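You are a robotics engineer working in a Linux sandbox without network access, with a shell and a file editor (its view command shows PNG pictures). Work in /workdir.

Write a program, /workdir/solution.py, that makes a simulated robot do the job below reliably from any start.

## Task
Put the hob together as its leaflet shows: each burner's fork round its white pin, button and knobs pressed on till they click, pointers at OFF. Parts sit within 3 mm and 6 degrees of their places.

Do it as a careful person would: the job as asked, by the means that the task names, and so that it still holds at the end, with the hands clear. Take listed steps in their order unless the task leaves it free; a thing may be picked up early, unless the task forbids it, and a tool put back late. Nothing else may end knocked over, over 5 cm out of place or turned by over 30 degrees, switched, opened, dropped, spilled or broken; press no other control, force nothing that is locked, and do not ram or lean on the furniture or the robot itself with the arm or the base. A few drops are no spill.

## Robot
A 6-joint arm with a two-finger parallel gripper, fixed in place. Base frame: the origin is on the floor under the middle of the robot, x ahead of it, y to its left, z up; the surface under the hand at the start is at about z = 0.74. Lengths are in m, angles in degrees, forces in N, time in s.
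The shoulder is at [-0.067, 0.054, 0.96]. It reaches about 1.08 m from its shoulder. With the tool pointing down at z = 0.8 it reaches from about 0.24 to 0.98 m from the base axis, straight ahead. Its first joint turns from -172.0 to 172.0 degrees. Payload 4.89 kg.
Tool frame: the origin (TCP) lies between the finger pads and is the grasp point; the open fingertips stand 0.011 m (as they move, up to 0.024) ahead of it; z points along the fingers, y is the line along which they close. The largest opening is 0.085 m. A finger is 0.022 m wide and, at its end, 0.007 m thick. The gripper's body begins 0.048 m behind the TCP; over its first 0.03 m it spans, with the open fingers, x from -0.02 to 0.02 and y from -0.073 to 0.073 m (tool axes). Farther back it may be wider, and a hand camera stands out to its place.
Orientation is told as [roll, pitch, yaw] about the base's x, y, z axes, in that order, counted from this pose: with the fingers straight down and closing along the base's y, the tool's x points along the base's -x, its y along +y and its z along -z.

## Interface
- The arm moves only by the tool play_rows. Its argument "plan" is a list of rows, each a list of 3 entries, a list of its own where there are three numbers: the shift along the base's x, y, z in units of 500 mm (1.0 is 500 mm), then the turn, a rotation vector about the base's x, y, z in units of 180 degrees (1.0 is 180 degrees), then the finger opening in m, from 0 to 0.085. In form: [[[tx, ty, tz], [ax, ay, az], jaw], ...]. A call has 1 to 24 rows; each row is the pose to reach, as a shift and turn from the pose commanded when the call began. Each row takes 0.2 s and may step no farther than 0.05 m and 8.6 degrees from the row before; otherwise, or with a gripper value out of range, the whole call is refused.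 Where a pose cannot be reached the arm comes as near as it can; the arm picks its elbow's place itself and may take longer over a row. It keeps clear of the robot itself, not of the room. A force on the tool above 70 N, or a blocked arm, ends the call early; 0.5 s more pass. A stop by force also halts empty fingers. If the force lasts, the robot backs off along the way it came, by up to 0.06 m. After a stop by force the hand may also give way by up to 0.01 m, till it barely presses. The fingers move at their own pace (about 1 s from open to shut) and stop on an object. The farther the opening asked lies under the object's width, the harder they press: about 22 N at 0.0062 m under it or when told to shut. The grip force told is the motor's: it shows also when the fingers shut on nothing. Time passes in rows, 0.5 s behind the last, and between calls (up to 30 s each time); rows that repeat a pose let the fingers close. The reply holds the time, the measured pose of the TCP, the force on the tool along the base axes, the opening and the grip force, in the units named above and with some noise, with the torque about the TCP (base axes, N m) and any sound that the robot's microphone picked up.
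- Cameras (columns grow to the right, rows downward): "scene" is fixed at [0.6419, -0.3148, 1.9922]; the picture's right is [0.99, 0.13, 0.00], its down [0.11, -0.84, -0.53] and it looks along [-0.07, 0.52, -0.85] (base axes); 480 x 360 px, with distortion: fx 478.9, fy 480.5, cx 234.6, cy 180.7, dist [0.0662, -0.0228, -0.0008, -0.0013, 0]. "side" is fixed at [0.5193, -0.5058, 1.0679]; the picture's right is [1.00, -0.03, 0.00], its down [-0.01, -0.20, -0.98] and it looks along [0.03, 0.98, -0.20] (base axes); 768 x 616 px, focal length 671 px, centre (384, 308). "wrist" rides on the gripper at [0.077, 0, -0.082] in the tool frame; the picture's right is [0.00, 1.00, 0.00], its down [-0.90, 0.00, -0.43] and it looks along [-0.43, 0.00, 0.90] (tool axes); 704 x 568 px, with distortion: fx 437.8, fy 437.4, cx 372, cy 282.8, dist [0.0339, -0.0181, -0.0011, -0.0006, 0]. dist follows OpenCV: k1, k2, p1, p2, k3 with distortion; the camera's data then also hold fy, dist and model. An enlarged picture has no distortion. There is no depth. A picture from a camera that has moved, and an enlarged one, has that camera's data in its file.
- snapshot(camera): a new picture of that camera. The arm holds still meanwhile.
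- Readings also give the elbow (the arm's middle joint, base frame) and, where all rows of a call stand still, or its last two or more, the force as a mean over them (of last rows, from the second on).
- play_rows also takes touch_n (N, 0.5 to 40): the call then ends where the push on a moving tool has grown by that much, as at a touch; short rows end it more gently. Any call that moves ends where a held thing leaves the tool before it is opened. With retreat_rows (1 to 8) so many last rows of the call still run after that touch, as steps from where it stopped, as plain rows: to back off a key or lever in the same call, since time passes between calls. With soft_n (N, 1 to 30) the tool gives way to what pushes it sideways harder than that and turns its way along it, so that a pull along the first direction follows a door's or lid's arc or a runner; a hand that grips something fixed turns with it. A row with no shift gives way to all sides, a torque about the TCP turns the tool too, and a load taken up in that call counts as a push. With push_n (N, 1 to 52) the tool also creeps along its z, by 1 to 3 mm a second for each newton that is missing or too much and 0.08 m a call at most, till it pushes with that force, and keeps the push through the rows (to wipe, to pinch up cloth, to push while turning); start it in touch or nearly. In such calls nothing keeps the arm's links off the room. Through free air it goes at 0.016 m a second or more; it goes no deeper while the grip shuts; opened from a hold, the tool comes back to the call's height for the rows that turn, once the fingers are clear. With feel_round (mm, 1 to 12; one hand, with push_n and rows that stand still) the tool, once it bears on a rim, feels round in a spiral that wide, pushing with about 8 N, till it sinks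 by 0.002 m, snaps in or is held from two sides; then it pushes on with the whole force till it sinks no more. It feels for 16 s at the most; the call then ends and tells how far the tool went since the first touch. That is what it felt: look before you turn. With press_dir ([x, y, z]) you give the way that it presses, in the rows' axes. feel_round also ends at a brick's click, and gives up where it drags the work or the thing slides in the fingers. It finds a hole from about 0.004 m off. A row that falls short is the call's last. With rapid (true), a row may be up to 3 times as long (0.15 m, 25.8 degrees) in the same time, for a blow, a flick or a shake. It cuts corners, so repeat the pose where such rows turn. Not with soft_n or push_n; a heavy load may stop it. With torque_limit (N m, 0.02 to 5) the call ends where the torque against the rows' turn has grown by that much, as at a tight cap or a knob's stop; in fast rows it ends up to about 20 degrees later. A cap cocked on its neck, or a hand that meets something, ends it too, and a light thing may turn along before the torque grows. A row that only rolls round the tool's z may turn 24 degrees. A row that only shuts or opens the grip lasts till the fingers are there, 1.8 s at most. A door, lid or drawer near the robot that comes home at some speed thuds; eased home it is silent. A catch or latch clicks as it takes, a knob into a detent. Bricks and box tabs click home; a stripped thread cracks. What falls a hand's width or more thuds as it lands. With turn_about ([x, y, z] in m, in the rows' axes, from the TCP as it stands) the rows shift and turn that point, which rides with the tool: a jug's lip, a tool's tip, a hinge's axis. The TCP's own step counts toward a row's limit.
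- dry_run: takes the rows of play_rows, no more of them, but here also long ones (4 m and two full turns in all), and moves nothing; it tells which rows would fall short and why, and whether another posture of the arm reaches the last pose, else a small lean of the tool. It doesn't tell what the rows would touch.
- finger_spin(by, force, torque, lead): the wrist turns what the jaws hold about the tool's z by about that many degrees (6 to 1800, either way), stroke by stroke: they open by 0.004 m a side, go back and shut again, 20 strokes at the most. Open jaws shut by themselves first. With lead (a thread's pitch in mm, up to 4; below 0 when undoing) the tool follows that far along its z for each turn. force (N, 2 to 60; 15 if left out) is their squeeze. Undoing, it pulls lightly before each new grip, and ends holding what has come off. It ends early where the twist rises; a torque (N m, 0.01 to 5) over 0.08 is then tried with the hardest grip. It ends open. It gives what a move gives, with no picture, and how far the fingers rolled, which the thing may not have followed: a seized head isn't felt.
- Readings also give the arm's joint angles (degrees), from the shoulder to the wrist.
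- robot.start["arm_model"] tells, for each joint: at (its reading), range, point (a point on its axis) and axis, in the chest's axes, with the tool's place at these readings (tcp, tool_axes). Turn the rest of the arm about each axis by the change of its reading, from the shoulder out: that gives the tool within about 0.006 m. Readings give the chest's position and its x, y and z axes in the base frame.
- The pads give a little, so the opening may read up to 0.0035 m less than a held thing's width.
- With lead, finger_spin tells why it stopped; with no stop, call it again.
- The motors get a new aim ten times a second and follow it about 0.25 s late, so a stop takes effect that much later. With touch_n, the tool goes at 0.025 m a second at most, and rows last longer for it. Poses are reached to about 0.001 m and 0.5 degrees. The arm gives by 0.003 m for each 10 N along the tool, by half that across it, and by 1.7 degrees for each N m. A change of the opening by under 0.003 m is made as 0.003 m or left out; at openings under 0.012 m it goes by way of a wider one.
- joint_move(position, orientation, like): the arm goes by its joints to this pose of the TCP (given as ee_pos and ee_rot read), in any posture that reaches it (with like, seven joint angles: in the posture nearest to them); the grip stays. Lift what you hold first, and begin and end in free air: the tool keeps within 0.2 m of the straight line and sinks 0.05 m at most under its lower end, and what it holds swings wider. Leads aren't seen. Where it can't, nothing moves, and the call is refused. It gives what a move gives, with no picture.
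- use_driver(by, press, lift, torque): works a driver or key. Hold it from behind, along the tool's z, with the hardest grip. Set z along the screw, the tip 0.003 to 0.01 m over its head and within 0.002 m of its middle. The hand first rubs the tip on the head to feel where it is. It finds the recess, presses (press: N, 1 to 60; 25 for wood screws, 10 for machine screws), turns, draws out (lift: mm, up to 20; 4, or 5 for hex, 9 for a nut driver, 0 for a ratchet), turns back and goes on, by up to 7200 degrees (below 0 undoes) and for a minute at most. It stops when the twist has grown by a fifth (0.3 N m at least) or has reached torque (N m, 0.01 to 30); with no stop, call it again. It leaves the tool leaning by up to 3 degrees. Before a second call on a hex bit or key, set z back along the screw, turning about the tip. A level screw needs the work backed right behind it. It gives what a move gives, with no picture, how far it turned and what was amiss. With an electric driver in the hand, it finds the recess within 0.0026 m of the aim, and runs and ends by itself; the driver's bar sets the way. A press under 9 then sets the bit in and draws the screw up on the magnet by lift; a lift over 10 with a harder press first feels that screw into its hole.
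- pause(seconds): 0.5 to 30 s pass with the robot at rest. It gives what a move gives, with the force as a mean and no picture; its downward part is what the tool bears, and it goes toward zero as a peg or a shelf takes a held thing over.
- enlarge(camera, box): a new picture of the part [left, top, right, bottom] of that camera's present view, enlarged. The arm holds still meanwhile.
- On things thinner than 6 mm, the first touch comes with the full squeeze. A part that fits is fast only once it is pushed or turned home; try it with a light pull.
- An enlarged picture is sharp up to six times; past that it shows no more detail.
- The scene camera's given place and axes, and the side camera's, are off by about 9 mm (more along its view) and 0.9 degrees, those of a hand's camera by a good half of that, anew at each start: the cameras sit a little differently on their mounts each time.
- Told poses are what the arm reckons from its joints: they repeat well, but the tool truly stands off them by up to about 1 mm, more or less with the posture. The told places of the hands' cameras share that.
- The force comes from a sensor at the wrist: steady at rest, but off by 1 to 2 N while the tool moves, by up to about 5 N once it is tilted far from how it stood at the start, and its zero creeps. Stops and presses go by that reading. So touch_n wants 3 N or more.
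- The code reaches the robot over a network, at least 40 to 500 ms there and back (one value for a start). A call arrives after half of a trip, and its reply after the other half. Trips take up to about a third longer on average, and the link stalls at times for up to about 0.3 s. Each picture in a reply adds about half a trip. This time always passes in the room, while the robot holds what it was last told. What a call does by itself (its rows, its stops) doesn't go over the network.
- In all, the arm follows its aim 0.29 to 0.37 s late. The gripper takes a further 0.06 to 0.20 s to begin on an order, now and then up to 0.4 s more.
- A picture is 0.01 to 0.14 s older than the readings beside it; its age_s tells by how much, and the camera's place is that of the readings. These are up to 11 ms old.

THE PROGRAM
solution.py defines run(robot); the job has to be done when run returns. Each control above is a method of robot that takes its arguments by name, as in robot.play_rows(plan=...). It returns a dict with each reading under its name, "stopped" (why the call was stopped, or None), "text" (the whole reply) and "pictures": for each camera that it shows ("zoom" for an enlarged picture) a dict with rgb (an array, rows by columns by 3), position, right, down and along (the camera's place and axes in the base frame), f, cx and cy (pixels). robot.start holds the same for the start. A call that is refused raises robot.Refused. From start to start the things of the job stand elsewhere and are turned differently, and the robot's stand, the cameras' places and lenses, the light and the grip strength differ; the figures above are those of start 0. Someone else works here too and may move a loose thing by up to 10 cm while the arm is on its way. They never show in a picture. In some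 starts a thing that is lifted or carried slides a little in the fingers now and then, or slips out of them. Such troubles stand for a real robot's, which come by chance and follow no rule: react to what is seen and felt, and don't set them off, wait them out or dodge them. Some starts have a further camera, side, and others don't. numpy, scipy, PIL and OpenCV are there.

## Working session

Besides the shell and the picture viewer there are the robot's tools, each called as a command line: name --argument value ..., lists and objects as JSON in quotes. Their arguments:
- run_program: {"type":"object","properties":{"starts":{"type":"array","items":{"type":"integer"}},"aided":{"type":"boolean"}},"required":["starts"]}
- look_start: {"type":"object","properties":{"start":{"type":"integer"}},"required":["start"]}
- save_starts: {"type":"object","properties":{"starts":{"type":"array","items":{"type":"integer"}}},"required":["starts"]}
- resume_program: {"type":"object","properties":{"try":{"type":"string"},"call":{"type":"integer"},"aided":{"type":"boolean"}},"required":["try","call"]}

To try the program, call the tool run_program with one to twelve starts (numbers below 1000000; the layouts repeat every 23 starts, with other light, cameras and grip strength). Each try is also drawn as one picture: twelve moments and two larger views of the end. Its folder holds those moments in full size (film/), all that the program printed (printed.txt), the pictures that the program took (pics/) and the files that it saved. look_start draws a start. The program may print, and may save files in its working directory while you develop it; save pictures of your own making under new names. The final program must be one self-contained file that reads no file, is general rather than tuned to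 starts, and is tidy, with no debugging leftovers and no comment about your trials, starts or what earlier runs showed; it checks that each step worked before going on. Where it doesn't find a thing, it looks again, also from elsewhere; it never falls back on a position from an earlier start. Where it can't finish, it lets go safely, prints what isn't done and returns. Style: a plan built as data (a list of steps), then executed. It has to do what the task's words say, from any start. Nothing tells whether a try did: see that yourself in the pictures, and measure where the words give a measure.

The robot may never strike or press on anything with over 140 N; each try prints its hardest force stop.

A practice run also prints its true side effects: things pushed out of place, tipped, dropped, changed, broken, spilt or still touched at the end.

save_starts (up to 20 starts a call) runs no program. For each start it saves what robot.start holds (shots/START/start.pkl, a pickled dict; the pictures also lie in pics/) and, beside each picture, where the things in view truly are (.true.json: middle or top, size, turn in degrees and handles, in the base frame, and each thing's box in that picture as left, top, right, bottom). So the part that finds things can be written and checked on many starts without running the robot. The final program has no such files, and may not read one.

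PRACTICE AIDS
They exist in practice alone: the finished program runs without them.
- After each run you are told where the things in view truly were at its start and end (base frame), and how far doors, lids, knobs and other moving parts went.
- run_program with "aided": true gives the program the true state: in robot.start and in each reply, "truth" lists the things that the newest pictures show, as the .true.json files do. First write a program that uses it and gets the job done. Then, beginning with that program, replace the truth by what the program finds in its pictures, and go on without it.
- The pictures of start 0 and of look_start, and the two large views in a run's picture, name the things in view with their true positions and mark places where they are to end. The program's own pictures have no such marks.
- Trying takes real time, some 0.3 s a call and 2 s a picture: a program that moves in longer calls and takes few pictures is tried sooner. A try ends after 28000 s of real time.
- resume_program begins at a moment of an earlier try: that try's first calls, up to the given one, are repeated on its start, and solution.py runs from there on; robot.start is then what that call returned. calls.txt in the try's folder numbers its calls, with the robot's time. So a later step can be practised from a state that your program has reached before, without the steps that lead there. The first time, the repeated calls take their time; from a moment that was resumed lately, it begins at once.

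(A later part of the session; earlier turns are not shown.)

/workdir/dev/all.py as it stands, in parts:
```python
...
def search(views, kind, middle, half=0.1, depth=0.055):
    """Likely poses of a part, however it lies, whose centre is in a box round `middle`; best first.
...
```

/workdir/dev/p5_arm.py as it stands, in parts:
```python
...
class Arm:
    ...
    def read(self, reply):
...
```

```bash
cd /workdir; sed -n 261,640p dev/p7_job.py; cat dev/dev_tail.py
```

```text
                return
            view = self.look_at(apply(bench, (depth, side, 0)), heading(bench[:3, 0]) + swing, 0.42, -8)
            if view:
                self.scene.update(view)
                dev('survey', depth, side, 'missing', [k.name for k in self.scene.missing()])  # DEV

    def examine(self, kind, point, guess=None):
        """Look at a place from several sides for a part that may lie anyhow. True if it is found."""
        scene = self.scene
        middle = np.r_[point[:2], scene.table + (0.06 if scene.on_hob(point, 0.05) else 0.03)]
        views = list(islice(self.look_round(middle, 0.3), 3))
        if len(views) < 2:
            return False

        def likeliest(guesses, least):
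            """The best of the poses near the guesses, if it is good enough."""
            rated = []
            for fit in fit_anyhow(views, kind, guesses):
                misfit = max(0.0, scene.misfit(Part(kind, fit.pose)) / MM - 1.3)
                if fit.seen > 0.5:
                    rated.append((agreement(views, kind.whole, fit.pose) - 60 * misfit, fit.score - 0.1 * misfit, fit.pose))
            dev('  examine', kind.name, least, [(round(a), round(float(m), 2), round(lean(p)), (apply(p, kind.centre) / MM).round().tolist()) for a, m, p in sorted(rated, key=lambda e: -e[0])[:3] if m > 0])  # DEV
            _, score, pose = max(rated, key=lambda entry: entry[0], default=(0, 0.0, None))
            return Part(kind, pose) if score > least else None

        part = (guess is not None and likeliest([guess], 0.72)) or likeliest(search(views, kind, middle), 0.55)
        if part:
            scene.loose.append(part)
        return bool(part)

    def glimpse(self, kind, point):
        """Look for a part in plain view, round a point or else all over the table, and make sure how it lies."""
        scene, known = self.scene, list(self.scene.loose)
        if point is None:
            self.survey([kind])
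        for view in [] if point is None else islice(self.look_round(np.r_[point[:2], scene.table], 0.34), 1):
            scene.update(view)
        new = [part for part in scene.loose if part.kind is kind and part not in known]
        scene.loose = [part for part in scene.loose if part not in new]
        return any(self.examine(kind, part.centre, part.pose) for part in new)

    def find(self, kind, point=None):
        """Find a missing part: round where it last was, anywhere in plain view, then place by place."""
        scene = self.scene
        if point is not None and (self.glimpse(kind, point) or self.examine(kind, point)) or self.glimpse(kind, None):
            return
        last = scene.hob[:3, 3] if point is None else point
        for place, _ in sorted(scene.table_places(0.15), key=lambda entry: np.linalg.norm(entry[0] - last)):
            if self.glimpse(kind, place) or self.examine(kind, place):
                return
        raise Hopeless(f"the {kind.name} was not found")

    def lose(self, part):
        """Note that a part is no longer where it was known to be."""
        self.scene.loose = [other for other in self.scene.loose if other is not part]
        self.lost.append((part.kind, part.centre))
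        self.disturbed |= self.scene.on_hob(part.centre, part.kind.radius)

    # ---- picking up and putting down

    def pick(self, grasp):
        """Pick up a part, looking at it twice on the way."""
        arm, scene, part, kind = self.arm, self.scene, grasp.part, grasp.part.kind
        dev(' pick', kind.name, part.pose[:3, 3] / MM, 'lean', round(lean(part.pose)), 'yaw', round(tool_yaw(part.pose @ grasp.hold)), 'tilt', round(180 - lean(grasp.hold)), 'open', grasp.opening, 'cost', round(grasp.cost, 2))  # DEV
        planned, flat = part.pose, scene.lies_flat(part)
        self.travel(planned @ grasp.hold, grasp.opening)
        scene.update(arm.look())
        if part not in scene.loose:
            self.lose(part)
            raise Trouble("the part is no longer where it was")
        dev('  seen', delta(planned, part.pose))  # DEV
        if Planner(scene, arm.chain, part).cost(part.pose, grasp.hold, grasp.opening) >= BLOCKED:
            raise Trouble("the fingers have no room")
        target = part.pose @ grasp.hold
        back = UP - target[2, 1] * target[:3, 1]
        arm.move(frame(back * (kind.height - grasp.grip.lowest + 0.012)) @ target, 0.025)
        slack = (1.5, 1.5, 0.5, 0.3, 0.3, 2) if flat else (1.5, 1.5, 1, 1.5, 1.5, 2)
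        fit = fit_shape([arm.look()], kind.shape if flat else kind.whole, part.pose, slack, (2, 1, 0.6))
        dev('  close', round(fit.score, 2), round(fit.seen, 2), delta(part.pose, fit.pose))  # DEV
        self.lose(part)
        if fit.score < (0.55 if flat else 0.35):
            raise Trouble("the part is no longer as it was")
        target = fit.pose @ grasp.hold
        if arm.probe(target, 6) and np.linalg.norm(arm.pose[:3, 3] - target[:3, 3]) > 0.002:
            raise Trouble("the fingers met something on the way down")
        arm.set_jaw(0.0)
        dev('  width', round(arm.opening / MM, 1))  # DEV
        if abs(arm.opening - grasp.grip.width) > 0.003:
            arm.set_jaw(grasp.opening)
            raise Trouble("the fingers missed the part")
        self.lost.pop()
        self.grasp, self.in_hand, self.room = grasp, inverse(arm.pose) @ fit.pose, carry_room(kind)
        arm.least_opening = grasp.grip.width - 0.004
        self.rise()

    def check_grip(self, view):
        """Measure how the part sits in the fingers; it may have slid along the pads or turned between them."""
        kind, guess = self.grasp.part.kind, view.hand @ self.in_hand
        pads = view.hand @ frame((0, 0, fingertip(self.grasp.grip.width) - 0.005))

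        def refine(pose):
            return fit_shape([view], kind.near, pose, (0.7, 0.7, 0.4, 0.6, 0.6, 1.2), (1.2, 0.7, 0.5), pads)

        def slid(about):
            return fit_shape([view], kind.near, about @ inverse(pads) @ guess, (4, 0.7, 4, 1, 6, 4), (3, 1.5, 0.8, 0.5), about)

        def turned(fit):
            if kind.period < 360 or fit.score > 0.88:
                return fit
            best = best_fit(refine(fit.pose @ spun(angle)) for angle in range(-21, 22, 3))
            return best if best.score > fit.score + 0.08 else fit

        fit = turned(refine(guess))
        dev('  grip', round(fit.score, 2), round(fit.seen, 2), delta(guess, fit.pose))  # DEV
        for wanted, shifts, drops, swings in ((0.78, (-3, 0, 3), (0, 3), (-7, 0, 7)),
                                              (0.55, (-9, -4, 0, 4, 9), (-3, 2, 7), (-22, -11, 0, 11, 22))):
            if fit.score < wanted:
                best = turned(best_fit(slid(pads @ frame((x * MM, 0, z * MM), turn("y", angle)))
                                       for x in shifts for z in drops for angle in swings))
                if best.score > fit.score + 0.12:
                    dev('  SLID', round(best.score, 2), round(best.seen, 2), 'tool', delta(self.in_hand, inverse(view.hand) @ best.pose))  # DEV
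                    fit = best
        if fit.score < 0.35:
            self.room = carry_room(kind, 0.9)
            raise Trouble("the part has shifted in the fingers")
        self.in_hand = inverse(view.hand) @ fit.pose

    def let_go(self):
        """Open the fingers and lift them clear."""
        opening, self.grasp = self.grasp.opening, None
        self.arm.least_opening = -1.0
        self.arm.set_jaw(opening)
        self.rise()

    def put_aside(self):
        """Set the held part down on the table; one that is upside down is left to tip over the rest of the way."""
        arm, part = self.arm, self.held(self.arm.pose)
        target = Planner(self.scene, arm.chain).set_down(part.kind, self.in_hand, self.grasp.opening, part.centre)
        if target is None:
            target = self.grasp.part.pose @ self.grasp.hold
        dev(' aside', part.kind.name, self.held(target).centre / MM, 'lean', round(lean(self.held(target).pose)), 'hand', round(180 - lean(target)))  # DEV
        self.travel(target)
        arm.move(raised(target, self.room), 0.015)
        arm.probe(raised(target, -0.003), 5)
        self.lost.append((part.kind, self.held(arm.pose).centre))
        self.let_go()

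    # ---- fitting

    def bring(self, step):
        """Carry the held part to just above its seat; returns the seat's pose."""
        arm, scene, spin = self.arm, self.scene, spun(self.grasp.spin)
        for _ in range(3):
            self.travel(step.place(scene.hob) @ spin @ inverse(self.in_hand))
            view = arm.look()
            self.check_grip(view)
            hob = self.track_hob(view)
            if hob is not None:
                break
            self.find_hob_again()
        else:
            raise Trouble("the hob could not be made out")
        seat = step.place(hob) @ spin
        hover = raised(seat, (step.lead_in + 8) * MM)
        for _ in range(3):
            hold = inverse(self.in_hand)
            if Planner(scene, arm.chain).cost(seat, hold, self.grasp.opening, True) >= BLOCKED:
                raise Trouble("the part is held awkwardly")
            arm.move(hover @ hold, 0.015)
            self.check_grip(arm.look())
            offset = inverse(hover) @ arm.pose @ self.in_hand
            if np.hypot(*offset[:2, 3]) < 1.5 * MM and lean(offset) < 1.5:
                break
        return seat

    def push_home(self, step, seat):
        """Lower the held part and push it onto its seat; True if it gets there."""
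        arm, hold = self.arm, inverse(self.in_hand)
        arm.move(raised(seat, (step.lead_in + 4) * MM) @ hold, 0.015)
        arm.clicked = False
        for force in step.pushes:
            arm.probe(raised(seat, -(3 + 0.45 * force) * MM) @ hold, force)
            gap = self.held(arm.pose).pose[2, 3] - seat[2, 3]
            dev('  push', force, delta(seat, arm.pose @ self.in_hand), arm.force, arm.clicked)  # DEV
            if arm.clicked or gap < (-1.5 if step.clicks else 1.2) * MM:
                return True
            if force > 10 and gap > 4 * MM:
                return False
        return step.clicks and gap < 3 * MM

    def press_on(self, step):
        """Press a part that has not clicked with the shut fingers; True if it clicks or is home already."""
        arm, top = self.arm, raised(step.place(self.scene.hob), step.kind.height)
        planner = Planner(self.scene, arm.chain)
        holds = [tool_pose(UP * fingertip(0), yaw) for yaw in range(0, 360, 30)]
        pose = top @ min(holds, key=lambda hold: planner.cost(top, hold, 0.0, True))
        self.travel(pose, 0.0)
        arm.move(raised(pose, 0.012), 0.015)
        for force in (10, 20, 30):
            arm.probe(raised(pose, -(3 + 0.45 * force) * MM), force)
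            gap = arm.pose[2, 3] - pose[2, 3]
            dev('  press', force, round(gap / MM, 1), arm.clicked)  # DEV
            if arm.clicked:
                break
        self.rise()
        return arm.clicked or abs(gap) < 0.9 * MM

    def sits(self, step, views, proud=0.0):
        """Whether the pictures show a step's part on its seat, or no more than `proud` above it."""
        kind, seat = step.kind, step.place(self.scene.hob)
        views = [copy.copy(view) for view in views]
        for view in views:
            for other in self.scene.above(step):
                self.scene.seated(other).hide(view)
        fit = fit_shape(views, kind.near, seat, (2, 2, 2, 3, 3, 3), (2, 1.2, 0.7))
        offset = inverse(seat) @ fit.pose
        dev('  sits', step.label, len(views), round(fit.score, 2), round(fit.seen, 2), delta(np.eye(4), offset))  # DEV
        return (fit.score > 0.45 and np.hypot(*offset[:2, 3]) < 2.2 * MM and -1.7 * MM < offset[2, 3] < 1.7 * MM + proud
                and lean(offset) < (1.2 if kind is SUPPORT else 3.5) and (not kind.period or abs(heading(offset[:, 0])) < 4))

    def verify(self, step, views=(), proud=0.0):
        """Look at a step's part from several sides; if it is not on its seat, the step is undone."""
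        scene, views = self.scene, list(views)
        part = scene.seated(step)
        for swing in (75, -75, 0, 40, -40):
            yaw = self.bearing(part.centre) + swing
            if all(abs(wrap(tool_yaw(view.hand) - yaw)) > 35 for view in views):
                view = self.look_at(part.centre, yaw, 0.11 + 2 * step.kind.radius)
                views += [view] if view else []
                if view and len(views) > 1 and self.sits(step, views, proud):
                    return
        scene.loose += [scene.seated(other) for other in scene.above(step)]
        scene.fitted = [other for other in scene.fitted if other is not step and other not in scene.above(step)]
        self.lose(part)
        raise Trouble(f"the {step.label} is not on its seat")

    def fit_on(self, step):
        """Bring the held part to its seat, push it home, let go and check it."""
        self.check_grip(self.arm.look())
        for x, y in NUDGES:
            if self.push_home(step, frame((x * MM, y * MM, 0)) @ self.bring(step)):
                break
        else:
            raise Trouble("the part does not go home")
        part = self.held(self.arm.pose)
        self.scene.fitted.append(step)
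        self.let_go()
        if step.clicks and not self.arm.clicked:
            self.verify(step, [self.arm.look()], 3 * MM)
            if not self.press_on(step):
                self.scene.fitted.remove(step)
                self.lose(part)
                raise Trouble("the part does not click")
        self.verify(step, [self.arm.look()])

    def inspect(self):
        """Check all fitted parts that can be seen."""
        views = list(islice(self.look_round(self.scene.bench[:3, 3] + UP * HOB_HEIGHT, 0.3), 3))
        if any(self.track_hob(view) is None for view in views):
            self.find_hob_again()
        for step in self.scene.fitted:
            if all(other.kind is SUPPORT for other in self.scene.above(step)) and not self.sits(step, views):
                self.verify(step)
        self.disturbed = False

    # ---- carrying out the plan

    def fetch(self, step):
        """Pick up a part for a step. False if it had to be set down again, to be held in another way."""
        scene, seat = self.scene, step.place(self.scene.hob)
        if not any(part.kind is step.kind for part in scene.loose):
            self.find(step.kind)
            return False
        parts = sorted((part for part in scene.loose if part.kind is step.kind), key=lambda p: flat_distance(p.pose, seat))
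        for part in parts:
            grasp = Planner(scene, self.arm.chain, part).grasp(part, seat)
            if grasp.cost < BLOCKED:
                self.pick(grasp)
                return True
        self.move_aside(parts[0])
        return False

    def move_aside(self, part):
        planner = Planner(self.scene, self.arm.chain, part)
        grasp = planner.grasp(part) if lean(part.pose) < 20 or part.kind is SUPPORT else Grasp(part)
        if grasp.cost >= BLOCKED and part.kind is not SUPPORT:
            grasp = planner.righting_grasp(part)
        if grasp.cost >= BLOCKED:
            self.lose(part)
            raise Trouble(f"the {part.kind.name} cannot be got at")
        self.pick(grasp)
        self.put_aside()

    def advance(self, step):
        """Do the next thing that is needed; `step` is the first one that is not done, or None."""
        scene = self.scene
        strays = [part for part in scene.loose if not scene.lies_flat(part)] if scene else []
        if not scene:
            self.find_hob()
            self.survey(KINDS)
        elif self.grasp:
            self.put_aside()
        elif self.lost:
            kind, point = self.lost.pop()
            if kind in scene.missing():
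                self.find(kind, point)
        elif strays:
            self.move_aside(max(strays, key=lambda part: part.centre[2]))
        elif self.disturbed or not step:
            self.inspect()
            return not step
        elif self.fetch(step):
            self.fit_on(step)
        return False

    def to_do(self):
        return [step for step in PLAN if not self.scene or step not in self.scene.fitted]

    def attempt(self, label, action, *arguments):
        """Do something; if it goes wrong, say so and note whether a part has been lost by it."""
        try:
            return action(*arguments)
        except (Trouble, self.robot.Refused, ValueError) as trouble:
            print(f"{label}: {trouble}")
            dev('TROUBLE', trouble)  # DEV
            self.disturbed |= bool(self.grasp and self.scene.fitted)
            if isinstance(trouble, Dropped) and self.grasp:
                self.lose(self.held(self.arm.pose))
                self.grasp, self.arm.least_opening = None, -1.0
            elif self.scene:
                self.scene.failures.append(self.arm.pose)
            return False

    def carry_out(self):
        """Work through the plan until all of it is done and has been checked."""
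        rounds = dict.fromkeys(PLAN + [None], 0)
        while True:
            step = next(iter(self.to_do()), None)
            label = step.label if step else "last check"
            rounds[step] += 1
            if rounds[step] > ROUNDS:
                raise Hopeless(f"{label}: too many setbacks")
            dev(label)  # DEV
            if self.attempt(label, self.advance, step):
                return

    def withdraw(self):
        """Set down whatever is held and take the hand clear."""
        for _ in range(3):
            if self.grasp:
                self.attempt("setting down", self.put_aside)
        self.attempt("withdrawing", self.rise)


def run(robot):
    job = Job(robot)
    _REC['job'] = job  # DEV
    try:
        job.carry_out()
        print("The hob is assembled.")
    except Hopeless as reason:
        print(f"Giving up: {reason}.")
        print("Not done:", ", ".join(step.label for step in job.to_do()) or "the last check")
    finally:
        job.withdraw()


import pickle as _pickle, time as _time
np.set_printoptions(precision=2, suppress=True, linewidth=220)
_REC = {'n': 0, 'log': []}


def dev(*a):
    print(f"[{_REC['n']}]", *a, file=_REC.get('file'), flush=True)


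def delta(a, b):
    d = b[:3, 3] - a[:3, 3]
    w = np.degrees(rotation_vector(b[:3, :3] @ a[:3, :3].T))
    return 'd(%.1f %.1f %.1f | %.1f %.1f %.1f)' % (*(d / MM), *w)


class _Rec:
    def __init__(s, r):
        s.r = r; s.start = r.start; s.Refused = r.Refused

    def __getattr__(s, name):
        def call(**kw):
            _REC['n'] += 1
            rep = getattr(s.r, name)(**kw)
            light = dict(rep); light['pictures'] = {c: {k: v for k, v in p.items() if k != 'rgb'} for c, p in rep.get('pictures', {}).items()}
            _REC['log'].append((name, kw, light))
            if rep.get('heard') or (rep.get('stopped') and 'touch_n' not in kw):
                dev('    !', rep.get('clock'), rep.get('heard'), str(rep.get('stopped'))[:50], rep.get('ee_pos'), rep.get('gripper_width'))
            return rep
        return call


_run = run


def run(robot):
    t = _time.time()
    _REC['file'] = open('log.txt', 'w')
    try:
        _run(_Rec(robot))
    finally:
        _pickle.dump((robot.start, _REC['log'], (_REC['job'].arm.mount, _REC['job'].arm.offsets, _REC['job'].scene and _REC['job'].scene.hob)), open('rec.pkl', 'wb'))
        print('real', round(_time.time() - t), 'cpu', round(_time.process_time()))
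```

```bash
cd /workdir; ls runs | tail -15; ls runs/020* | head -30; for d in runs/020*/; do echo $d; done | head -20
```

```text
019_start10
019_start8
019_start9
020_start18
020_start23
020_start26
020_start27
020_start28
020_start29
020_start30
020_start31
020_start32
020_start33
020_start34
020_start35
runs/020_start18:
calls.txt
film
film.png
log.txt
pics
printed.txt
rec.pkl
solution.py

runs/020_start23:
calls.txt
film
film.png
log.txt
pics
printed.txt
rec.pkl
solution.py

runs/020_start26:
calls.txt
film
film.png
log.txt
pics
printed.txt
rec.pkl
solution.py

runs/020_start18/
runs/020_start23/
runs/020_start26/
runs/020_start27/
runs/020_start28/
runs/020_start29/
runs/020_start30/
runs/020_start31/
runs/020_start32/
runs/020_start33/
runs/020_start34/
runs/020_start35/
```

```bash
cd /workdir; for d in runs/020_*; do echo "== $d: $(tail -1 $d/calls.txt | cut -c1-60)"; cat $d/printed.txt | cut -c1-140; done; echo; echo sits; grep -h "sits" runs/020_*/log.txt | awk '{print}' | python3 -c "
import sys,re
rows=[]
for l in sys.stdin:
    m=re.search(r'sits (.*) (\d) ([\d.]+) ([\d.]+) d\((.*)\)',l)
    rows.append((m.group(1),int(m.group(2)),float(m.group(3)),float(m.group(4)),[float(x) for x in m.group(5).replace('|','').split()]))
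import collections,numpy as np
g=collections.defaultdict(list)
for r in rows:g[r[0]].append([r[2],np.hypot(*r[4][:2]),r[4][2],np.hypot(*r[4][3:5]),r[4][5]])
for k,v in g.items():
    v=np.array(v);print('%-34s n=%d score min %.2f  xy max %.1f  z %.1f..%.1f lean max %.1f yaw %.1f..%.1f'%(k,len(v),v[:,0].min(),v[:,1].max(),v[:,2].min(),v[:,2].max(),v[:,3].max(),v[:,4].min(),v[:,4].max()))
"
```

```text
== runs/020_start18: 273 441.5 s snapshot
small burner cap: the part left the fingers
The hob is assembled.
real 431 cpu 45
== runs/020_start23: 301 523.9 s snapshot
small flame ring: the part left the fingers
left knob: the part left the fingers
The hob is assembled.
real 525 cpu 65
== runs/020_start26: 285 467.2 s snapshot
large burner base: the part is no longer as it was
The hob is assembled.
real 482 cpu 56
== runs/020_start27: 260 428.2 s snapshot
The hob is assembled.
real 470 cpu 55
== runs/020_start28: 267 506.1 s snapshot
large burner base: the part is no longer as it was
The hob is assembled.
real 480 cpu 54
== runs/020_start29: 247 408.4 s snapshot
The hob is assembled.
real 459 cpu 54
== runs/020_start30: 271 441.1 s snapshot
large burner base: the part left the fingers
The hob is assembled.
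real 478 cpu 54
== runs/020_start31: 249 460.4 s snapshot
The hob is assembled.
real 446 cpu 49
== runs/020_start32: 289 483.3 s snapshot
large burner base: the part left the fingers
large burner base: the part is no longer as it was
The hob is assembled.
real 465 cpu 54
== runs/020_start33: 248 408.0 s snapshot
The hob is assembled.
real 450 cpu 50
== runs/020_start34: 255 470.9 s snapshot
The hob is assembled.
real 456 cpu 48
== runs/020_start35: 275 441.4 s snapshot
large flame ring: the part left the fingers
The hob is assembled.
real 447 cpu 49

sits
small burner base                  n=15 score min 0.73  xy max 0.9  z -0.1..0.9 lean max 1.6 yaw -0.4..0.8
large burner base                  n=14 score min 0.75  xy max 0.8  z -0.0..0.8 lean max 0.8 yaw -0.5..0.3
small flame ring                   n=14 score min 0.65  xy max 1.2  z -0.8..0.7 lean max 2.1 yaw -0.9..0.7
large flame ring                   n=13 score min 0.66  xy max 1.2  z -0.5..0.7 lean max 1.1 yaw -0.5..1.4
small burner cap                   n=25 score min 0.65  xy max 1.5  z -0.5..0.8 lean max 1.1 yaw -1.2..0.6
large burner cap                   n=25 score min 0.59  xy max 1.1  z -0.4..0.7 lean max 1.1 yaw -1.0..1.1
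igniter button                     n=25 score min 0.74  xy max 0.5  z -0.3..1.3 lean max 2.7 yaw -1.3..1.1
left knob                          n=24 score min 0.69  xy max 0.9  z -0.8..0.3 lean max 1.0 yaw -2.2..1.4
right knob                         n=24 score min 0.66  xy max 0.7  z -1.1..0.4 lean max 1.1 yaw -0.8..1.5
pan support of the small burner    n=24 score min 0.63  xy max 1.3  z -0.3..0.4 lean max 0.4 yaw -0.3..0.3
pan support of the large burner    n=24 score min 0.67  xy max 1.1  z -0.5..0.4 lean max 0.2 yaw -0.4..0.3
```

View /workdir/runs/020_start23/film.png

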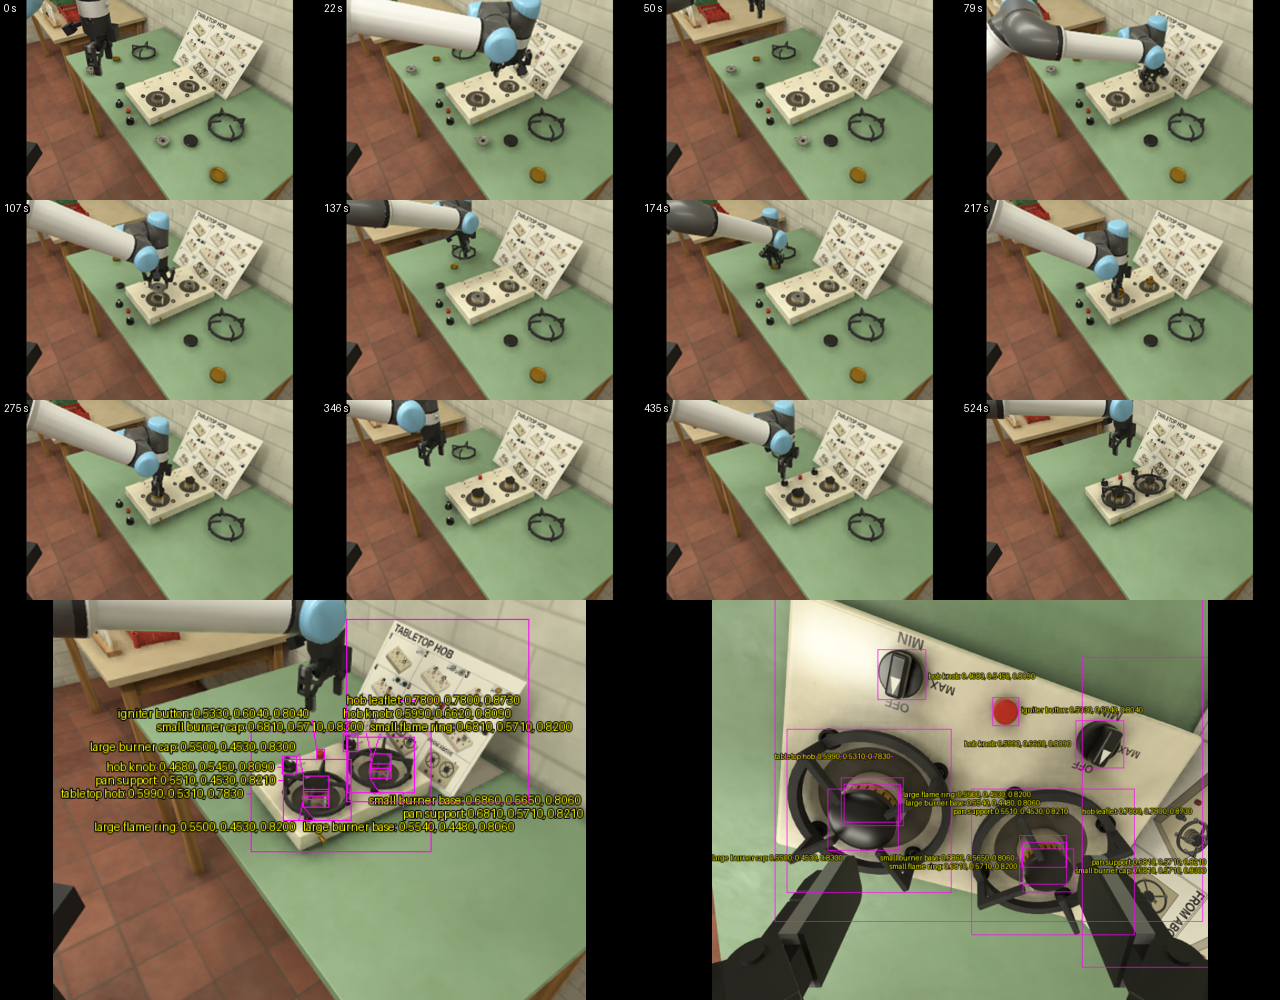

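```bash
cd /workdir; cp -r dev dev_v3; grep -n '' dev/p*.py | grep -v '# DEV$' | awk -F: '{l=$0; sub(/^[^:]*:[^:]*:/,"",l); if (length(l)>120) print $1":"$2": "length(l)": "l}'
python3 - <<'E'
import ast,re,collections
src=''.join(open(f'/workdir/dev/{n}.py').read() for n in 'p1_geom p2_models p3_vision p4_find p5_arm p6_scene p7_job'.split())
src='\n'.join(l for l in src.split('\n') if not l.endswith('# DEV'))
t=ast.parse(src)
loads=collections.Counter()
for n in ast.walk(t):
    if isinstance(n,ast.Name) and isinstance(n.ctx,ast.Load): loads[n.id]+=1
    if isinstance(n,ast.Attribute) and isinstance(n.ctx,ast.Load): loads[n.attr]+=1
for n in ast.walk(t):
    if isinstance(n,(ast.FunctionDef,ast.ClassDef)) and not loads[n.name] and not n.name.startswith('__'): print('unused def',n.name)
    if isinstance(n,ast.Attribute) and isinstance(n.ctx,ast.Store) and not loads[n.attr]: print('unused attr',n.attr)
    if isinstance(n,(ast.Import,ast.ImportFrom)):
        for a in n.names:
            if not loads[a.asname or a.name]: print('unused import',a.name)
for n in t.body:
    if isinstance(n,ast.Assign):
        for x in ast.walk(n):
            if isinstance(x,ast.Name) and isinstance(x.ctx,ast.Store) and not loads[x.id]: print('unused global',x.id)
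for f in ast.walk(t):
    if isinstance(f,ast.FunctionDef):
        st={x.id for x in ast.walk(f) if isinstance(x,ast.Name) and isinstance(x.ctx,ast.Store)}|{a.arg for a in f.args.args}
        ld={x.id for x in ast.walk(f) if isinstance(x,ast.Name) and isinstance(x.ctx,ast.Load)}
        u=st-ld-{'_','self'}
        if u: print('unused local',f.name,u)
E
```

```text
dev/p2_models.py:74: 121:     return Kind(name, r, 21.5, Shape(body + [fork], None, rims + prong_tops), "dark", (17, [(0, 7)], [(10, 16)]), [grip],
dev/p2_models.py:84: 123:                 whole=Shape([body, spigot], BRASS_INSIDE, [rim(r, 16), rim(r - 5, 16)], [rim(r, 4.75), rim(r - 5.6, 0.3)]))
dev/p5_arm.py:155: 123:                      (rotation_vector(aim[:3, :3] @ origin[:3, :3].T) / np.pi).tolist(), float(self.jaw)] for aim in batch]
dev/p6_scene.py:64: 123:         return [other for other in PLAN[PLAN.index(step) + 1:] if other in self.fitted and other.seat[:2] == step.seat[:2]]
dev/p6_scene.py:137: 123:         return view.shows(around).mean() > 0.9 and fit_shape([view], part.kind.shape, part.pose, FLAT, (2, 1)).score < 0.55
dev/p6_scene.py:142: 123:                 if sum(thing.kind is kind for thing in self.loose + self.fitted) < sum(step.kind is kind for step in PLAN)]
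dev/p6_scene.py:150: 125:         places = [(at, cv2.pointPolygonTest(edge, tuple(at[:2]), True)) for at in apply(self.bench, box(steps, steps, (0,)))]
dev/p7_job.py:48: 122:         elbow_room = min(scene.clearance(wrist, pillars), scene.leaflet_clearance(wrist), wrist[:, 2].min() - scene.table)
dev/p7_job.py:79: 124:             put, second = (0, 0) if seat is None else min((self.cost(seat @ spun(a), hold, opening, True), a) for a in same)
dev/p7_job.py:281: 124:                     rated.append((agreement(views, kind.whole, fit.pose) - 60 * misfit, fit.score - 0.1 * misfit, fit.pose))
dev/p7_job.py:365: 127:             return fit_shape([view], kind.near, about @ inverse(pads) @ guess, (4, 0.7, 4, 1, 6, 4), (3, 1.5, 0.8, 0.5), about)
dev/p7_job.py:479: 125:                 and lean(offset) < (1.2 if kind is SUPPORT else 3.5) and (not kind.period or abs(heading(offset[:, 0])) < 4))
dev/p7_job.py:534: 123:         parts = sorted((part for part in scene.loose if part.kind is step.kind), key=lambda p: flat_distance(p.pose, seat))
unused def run
```

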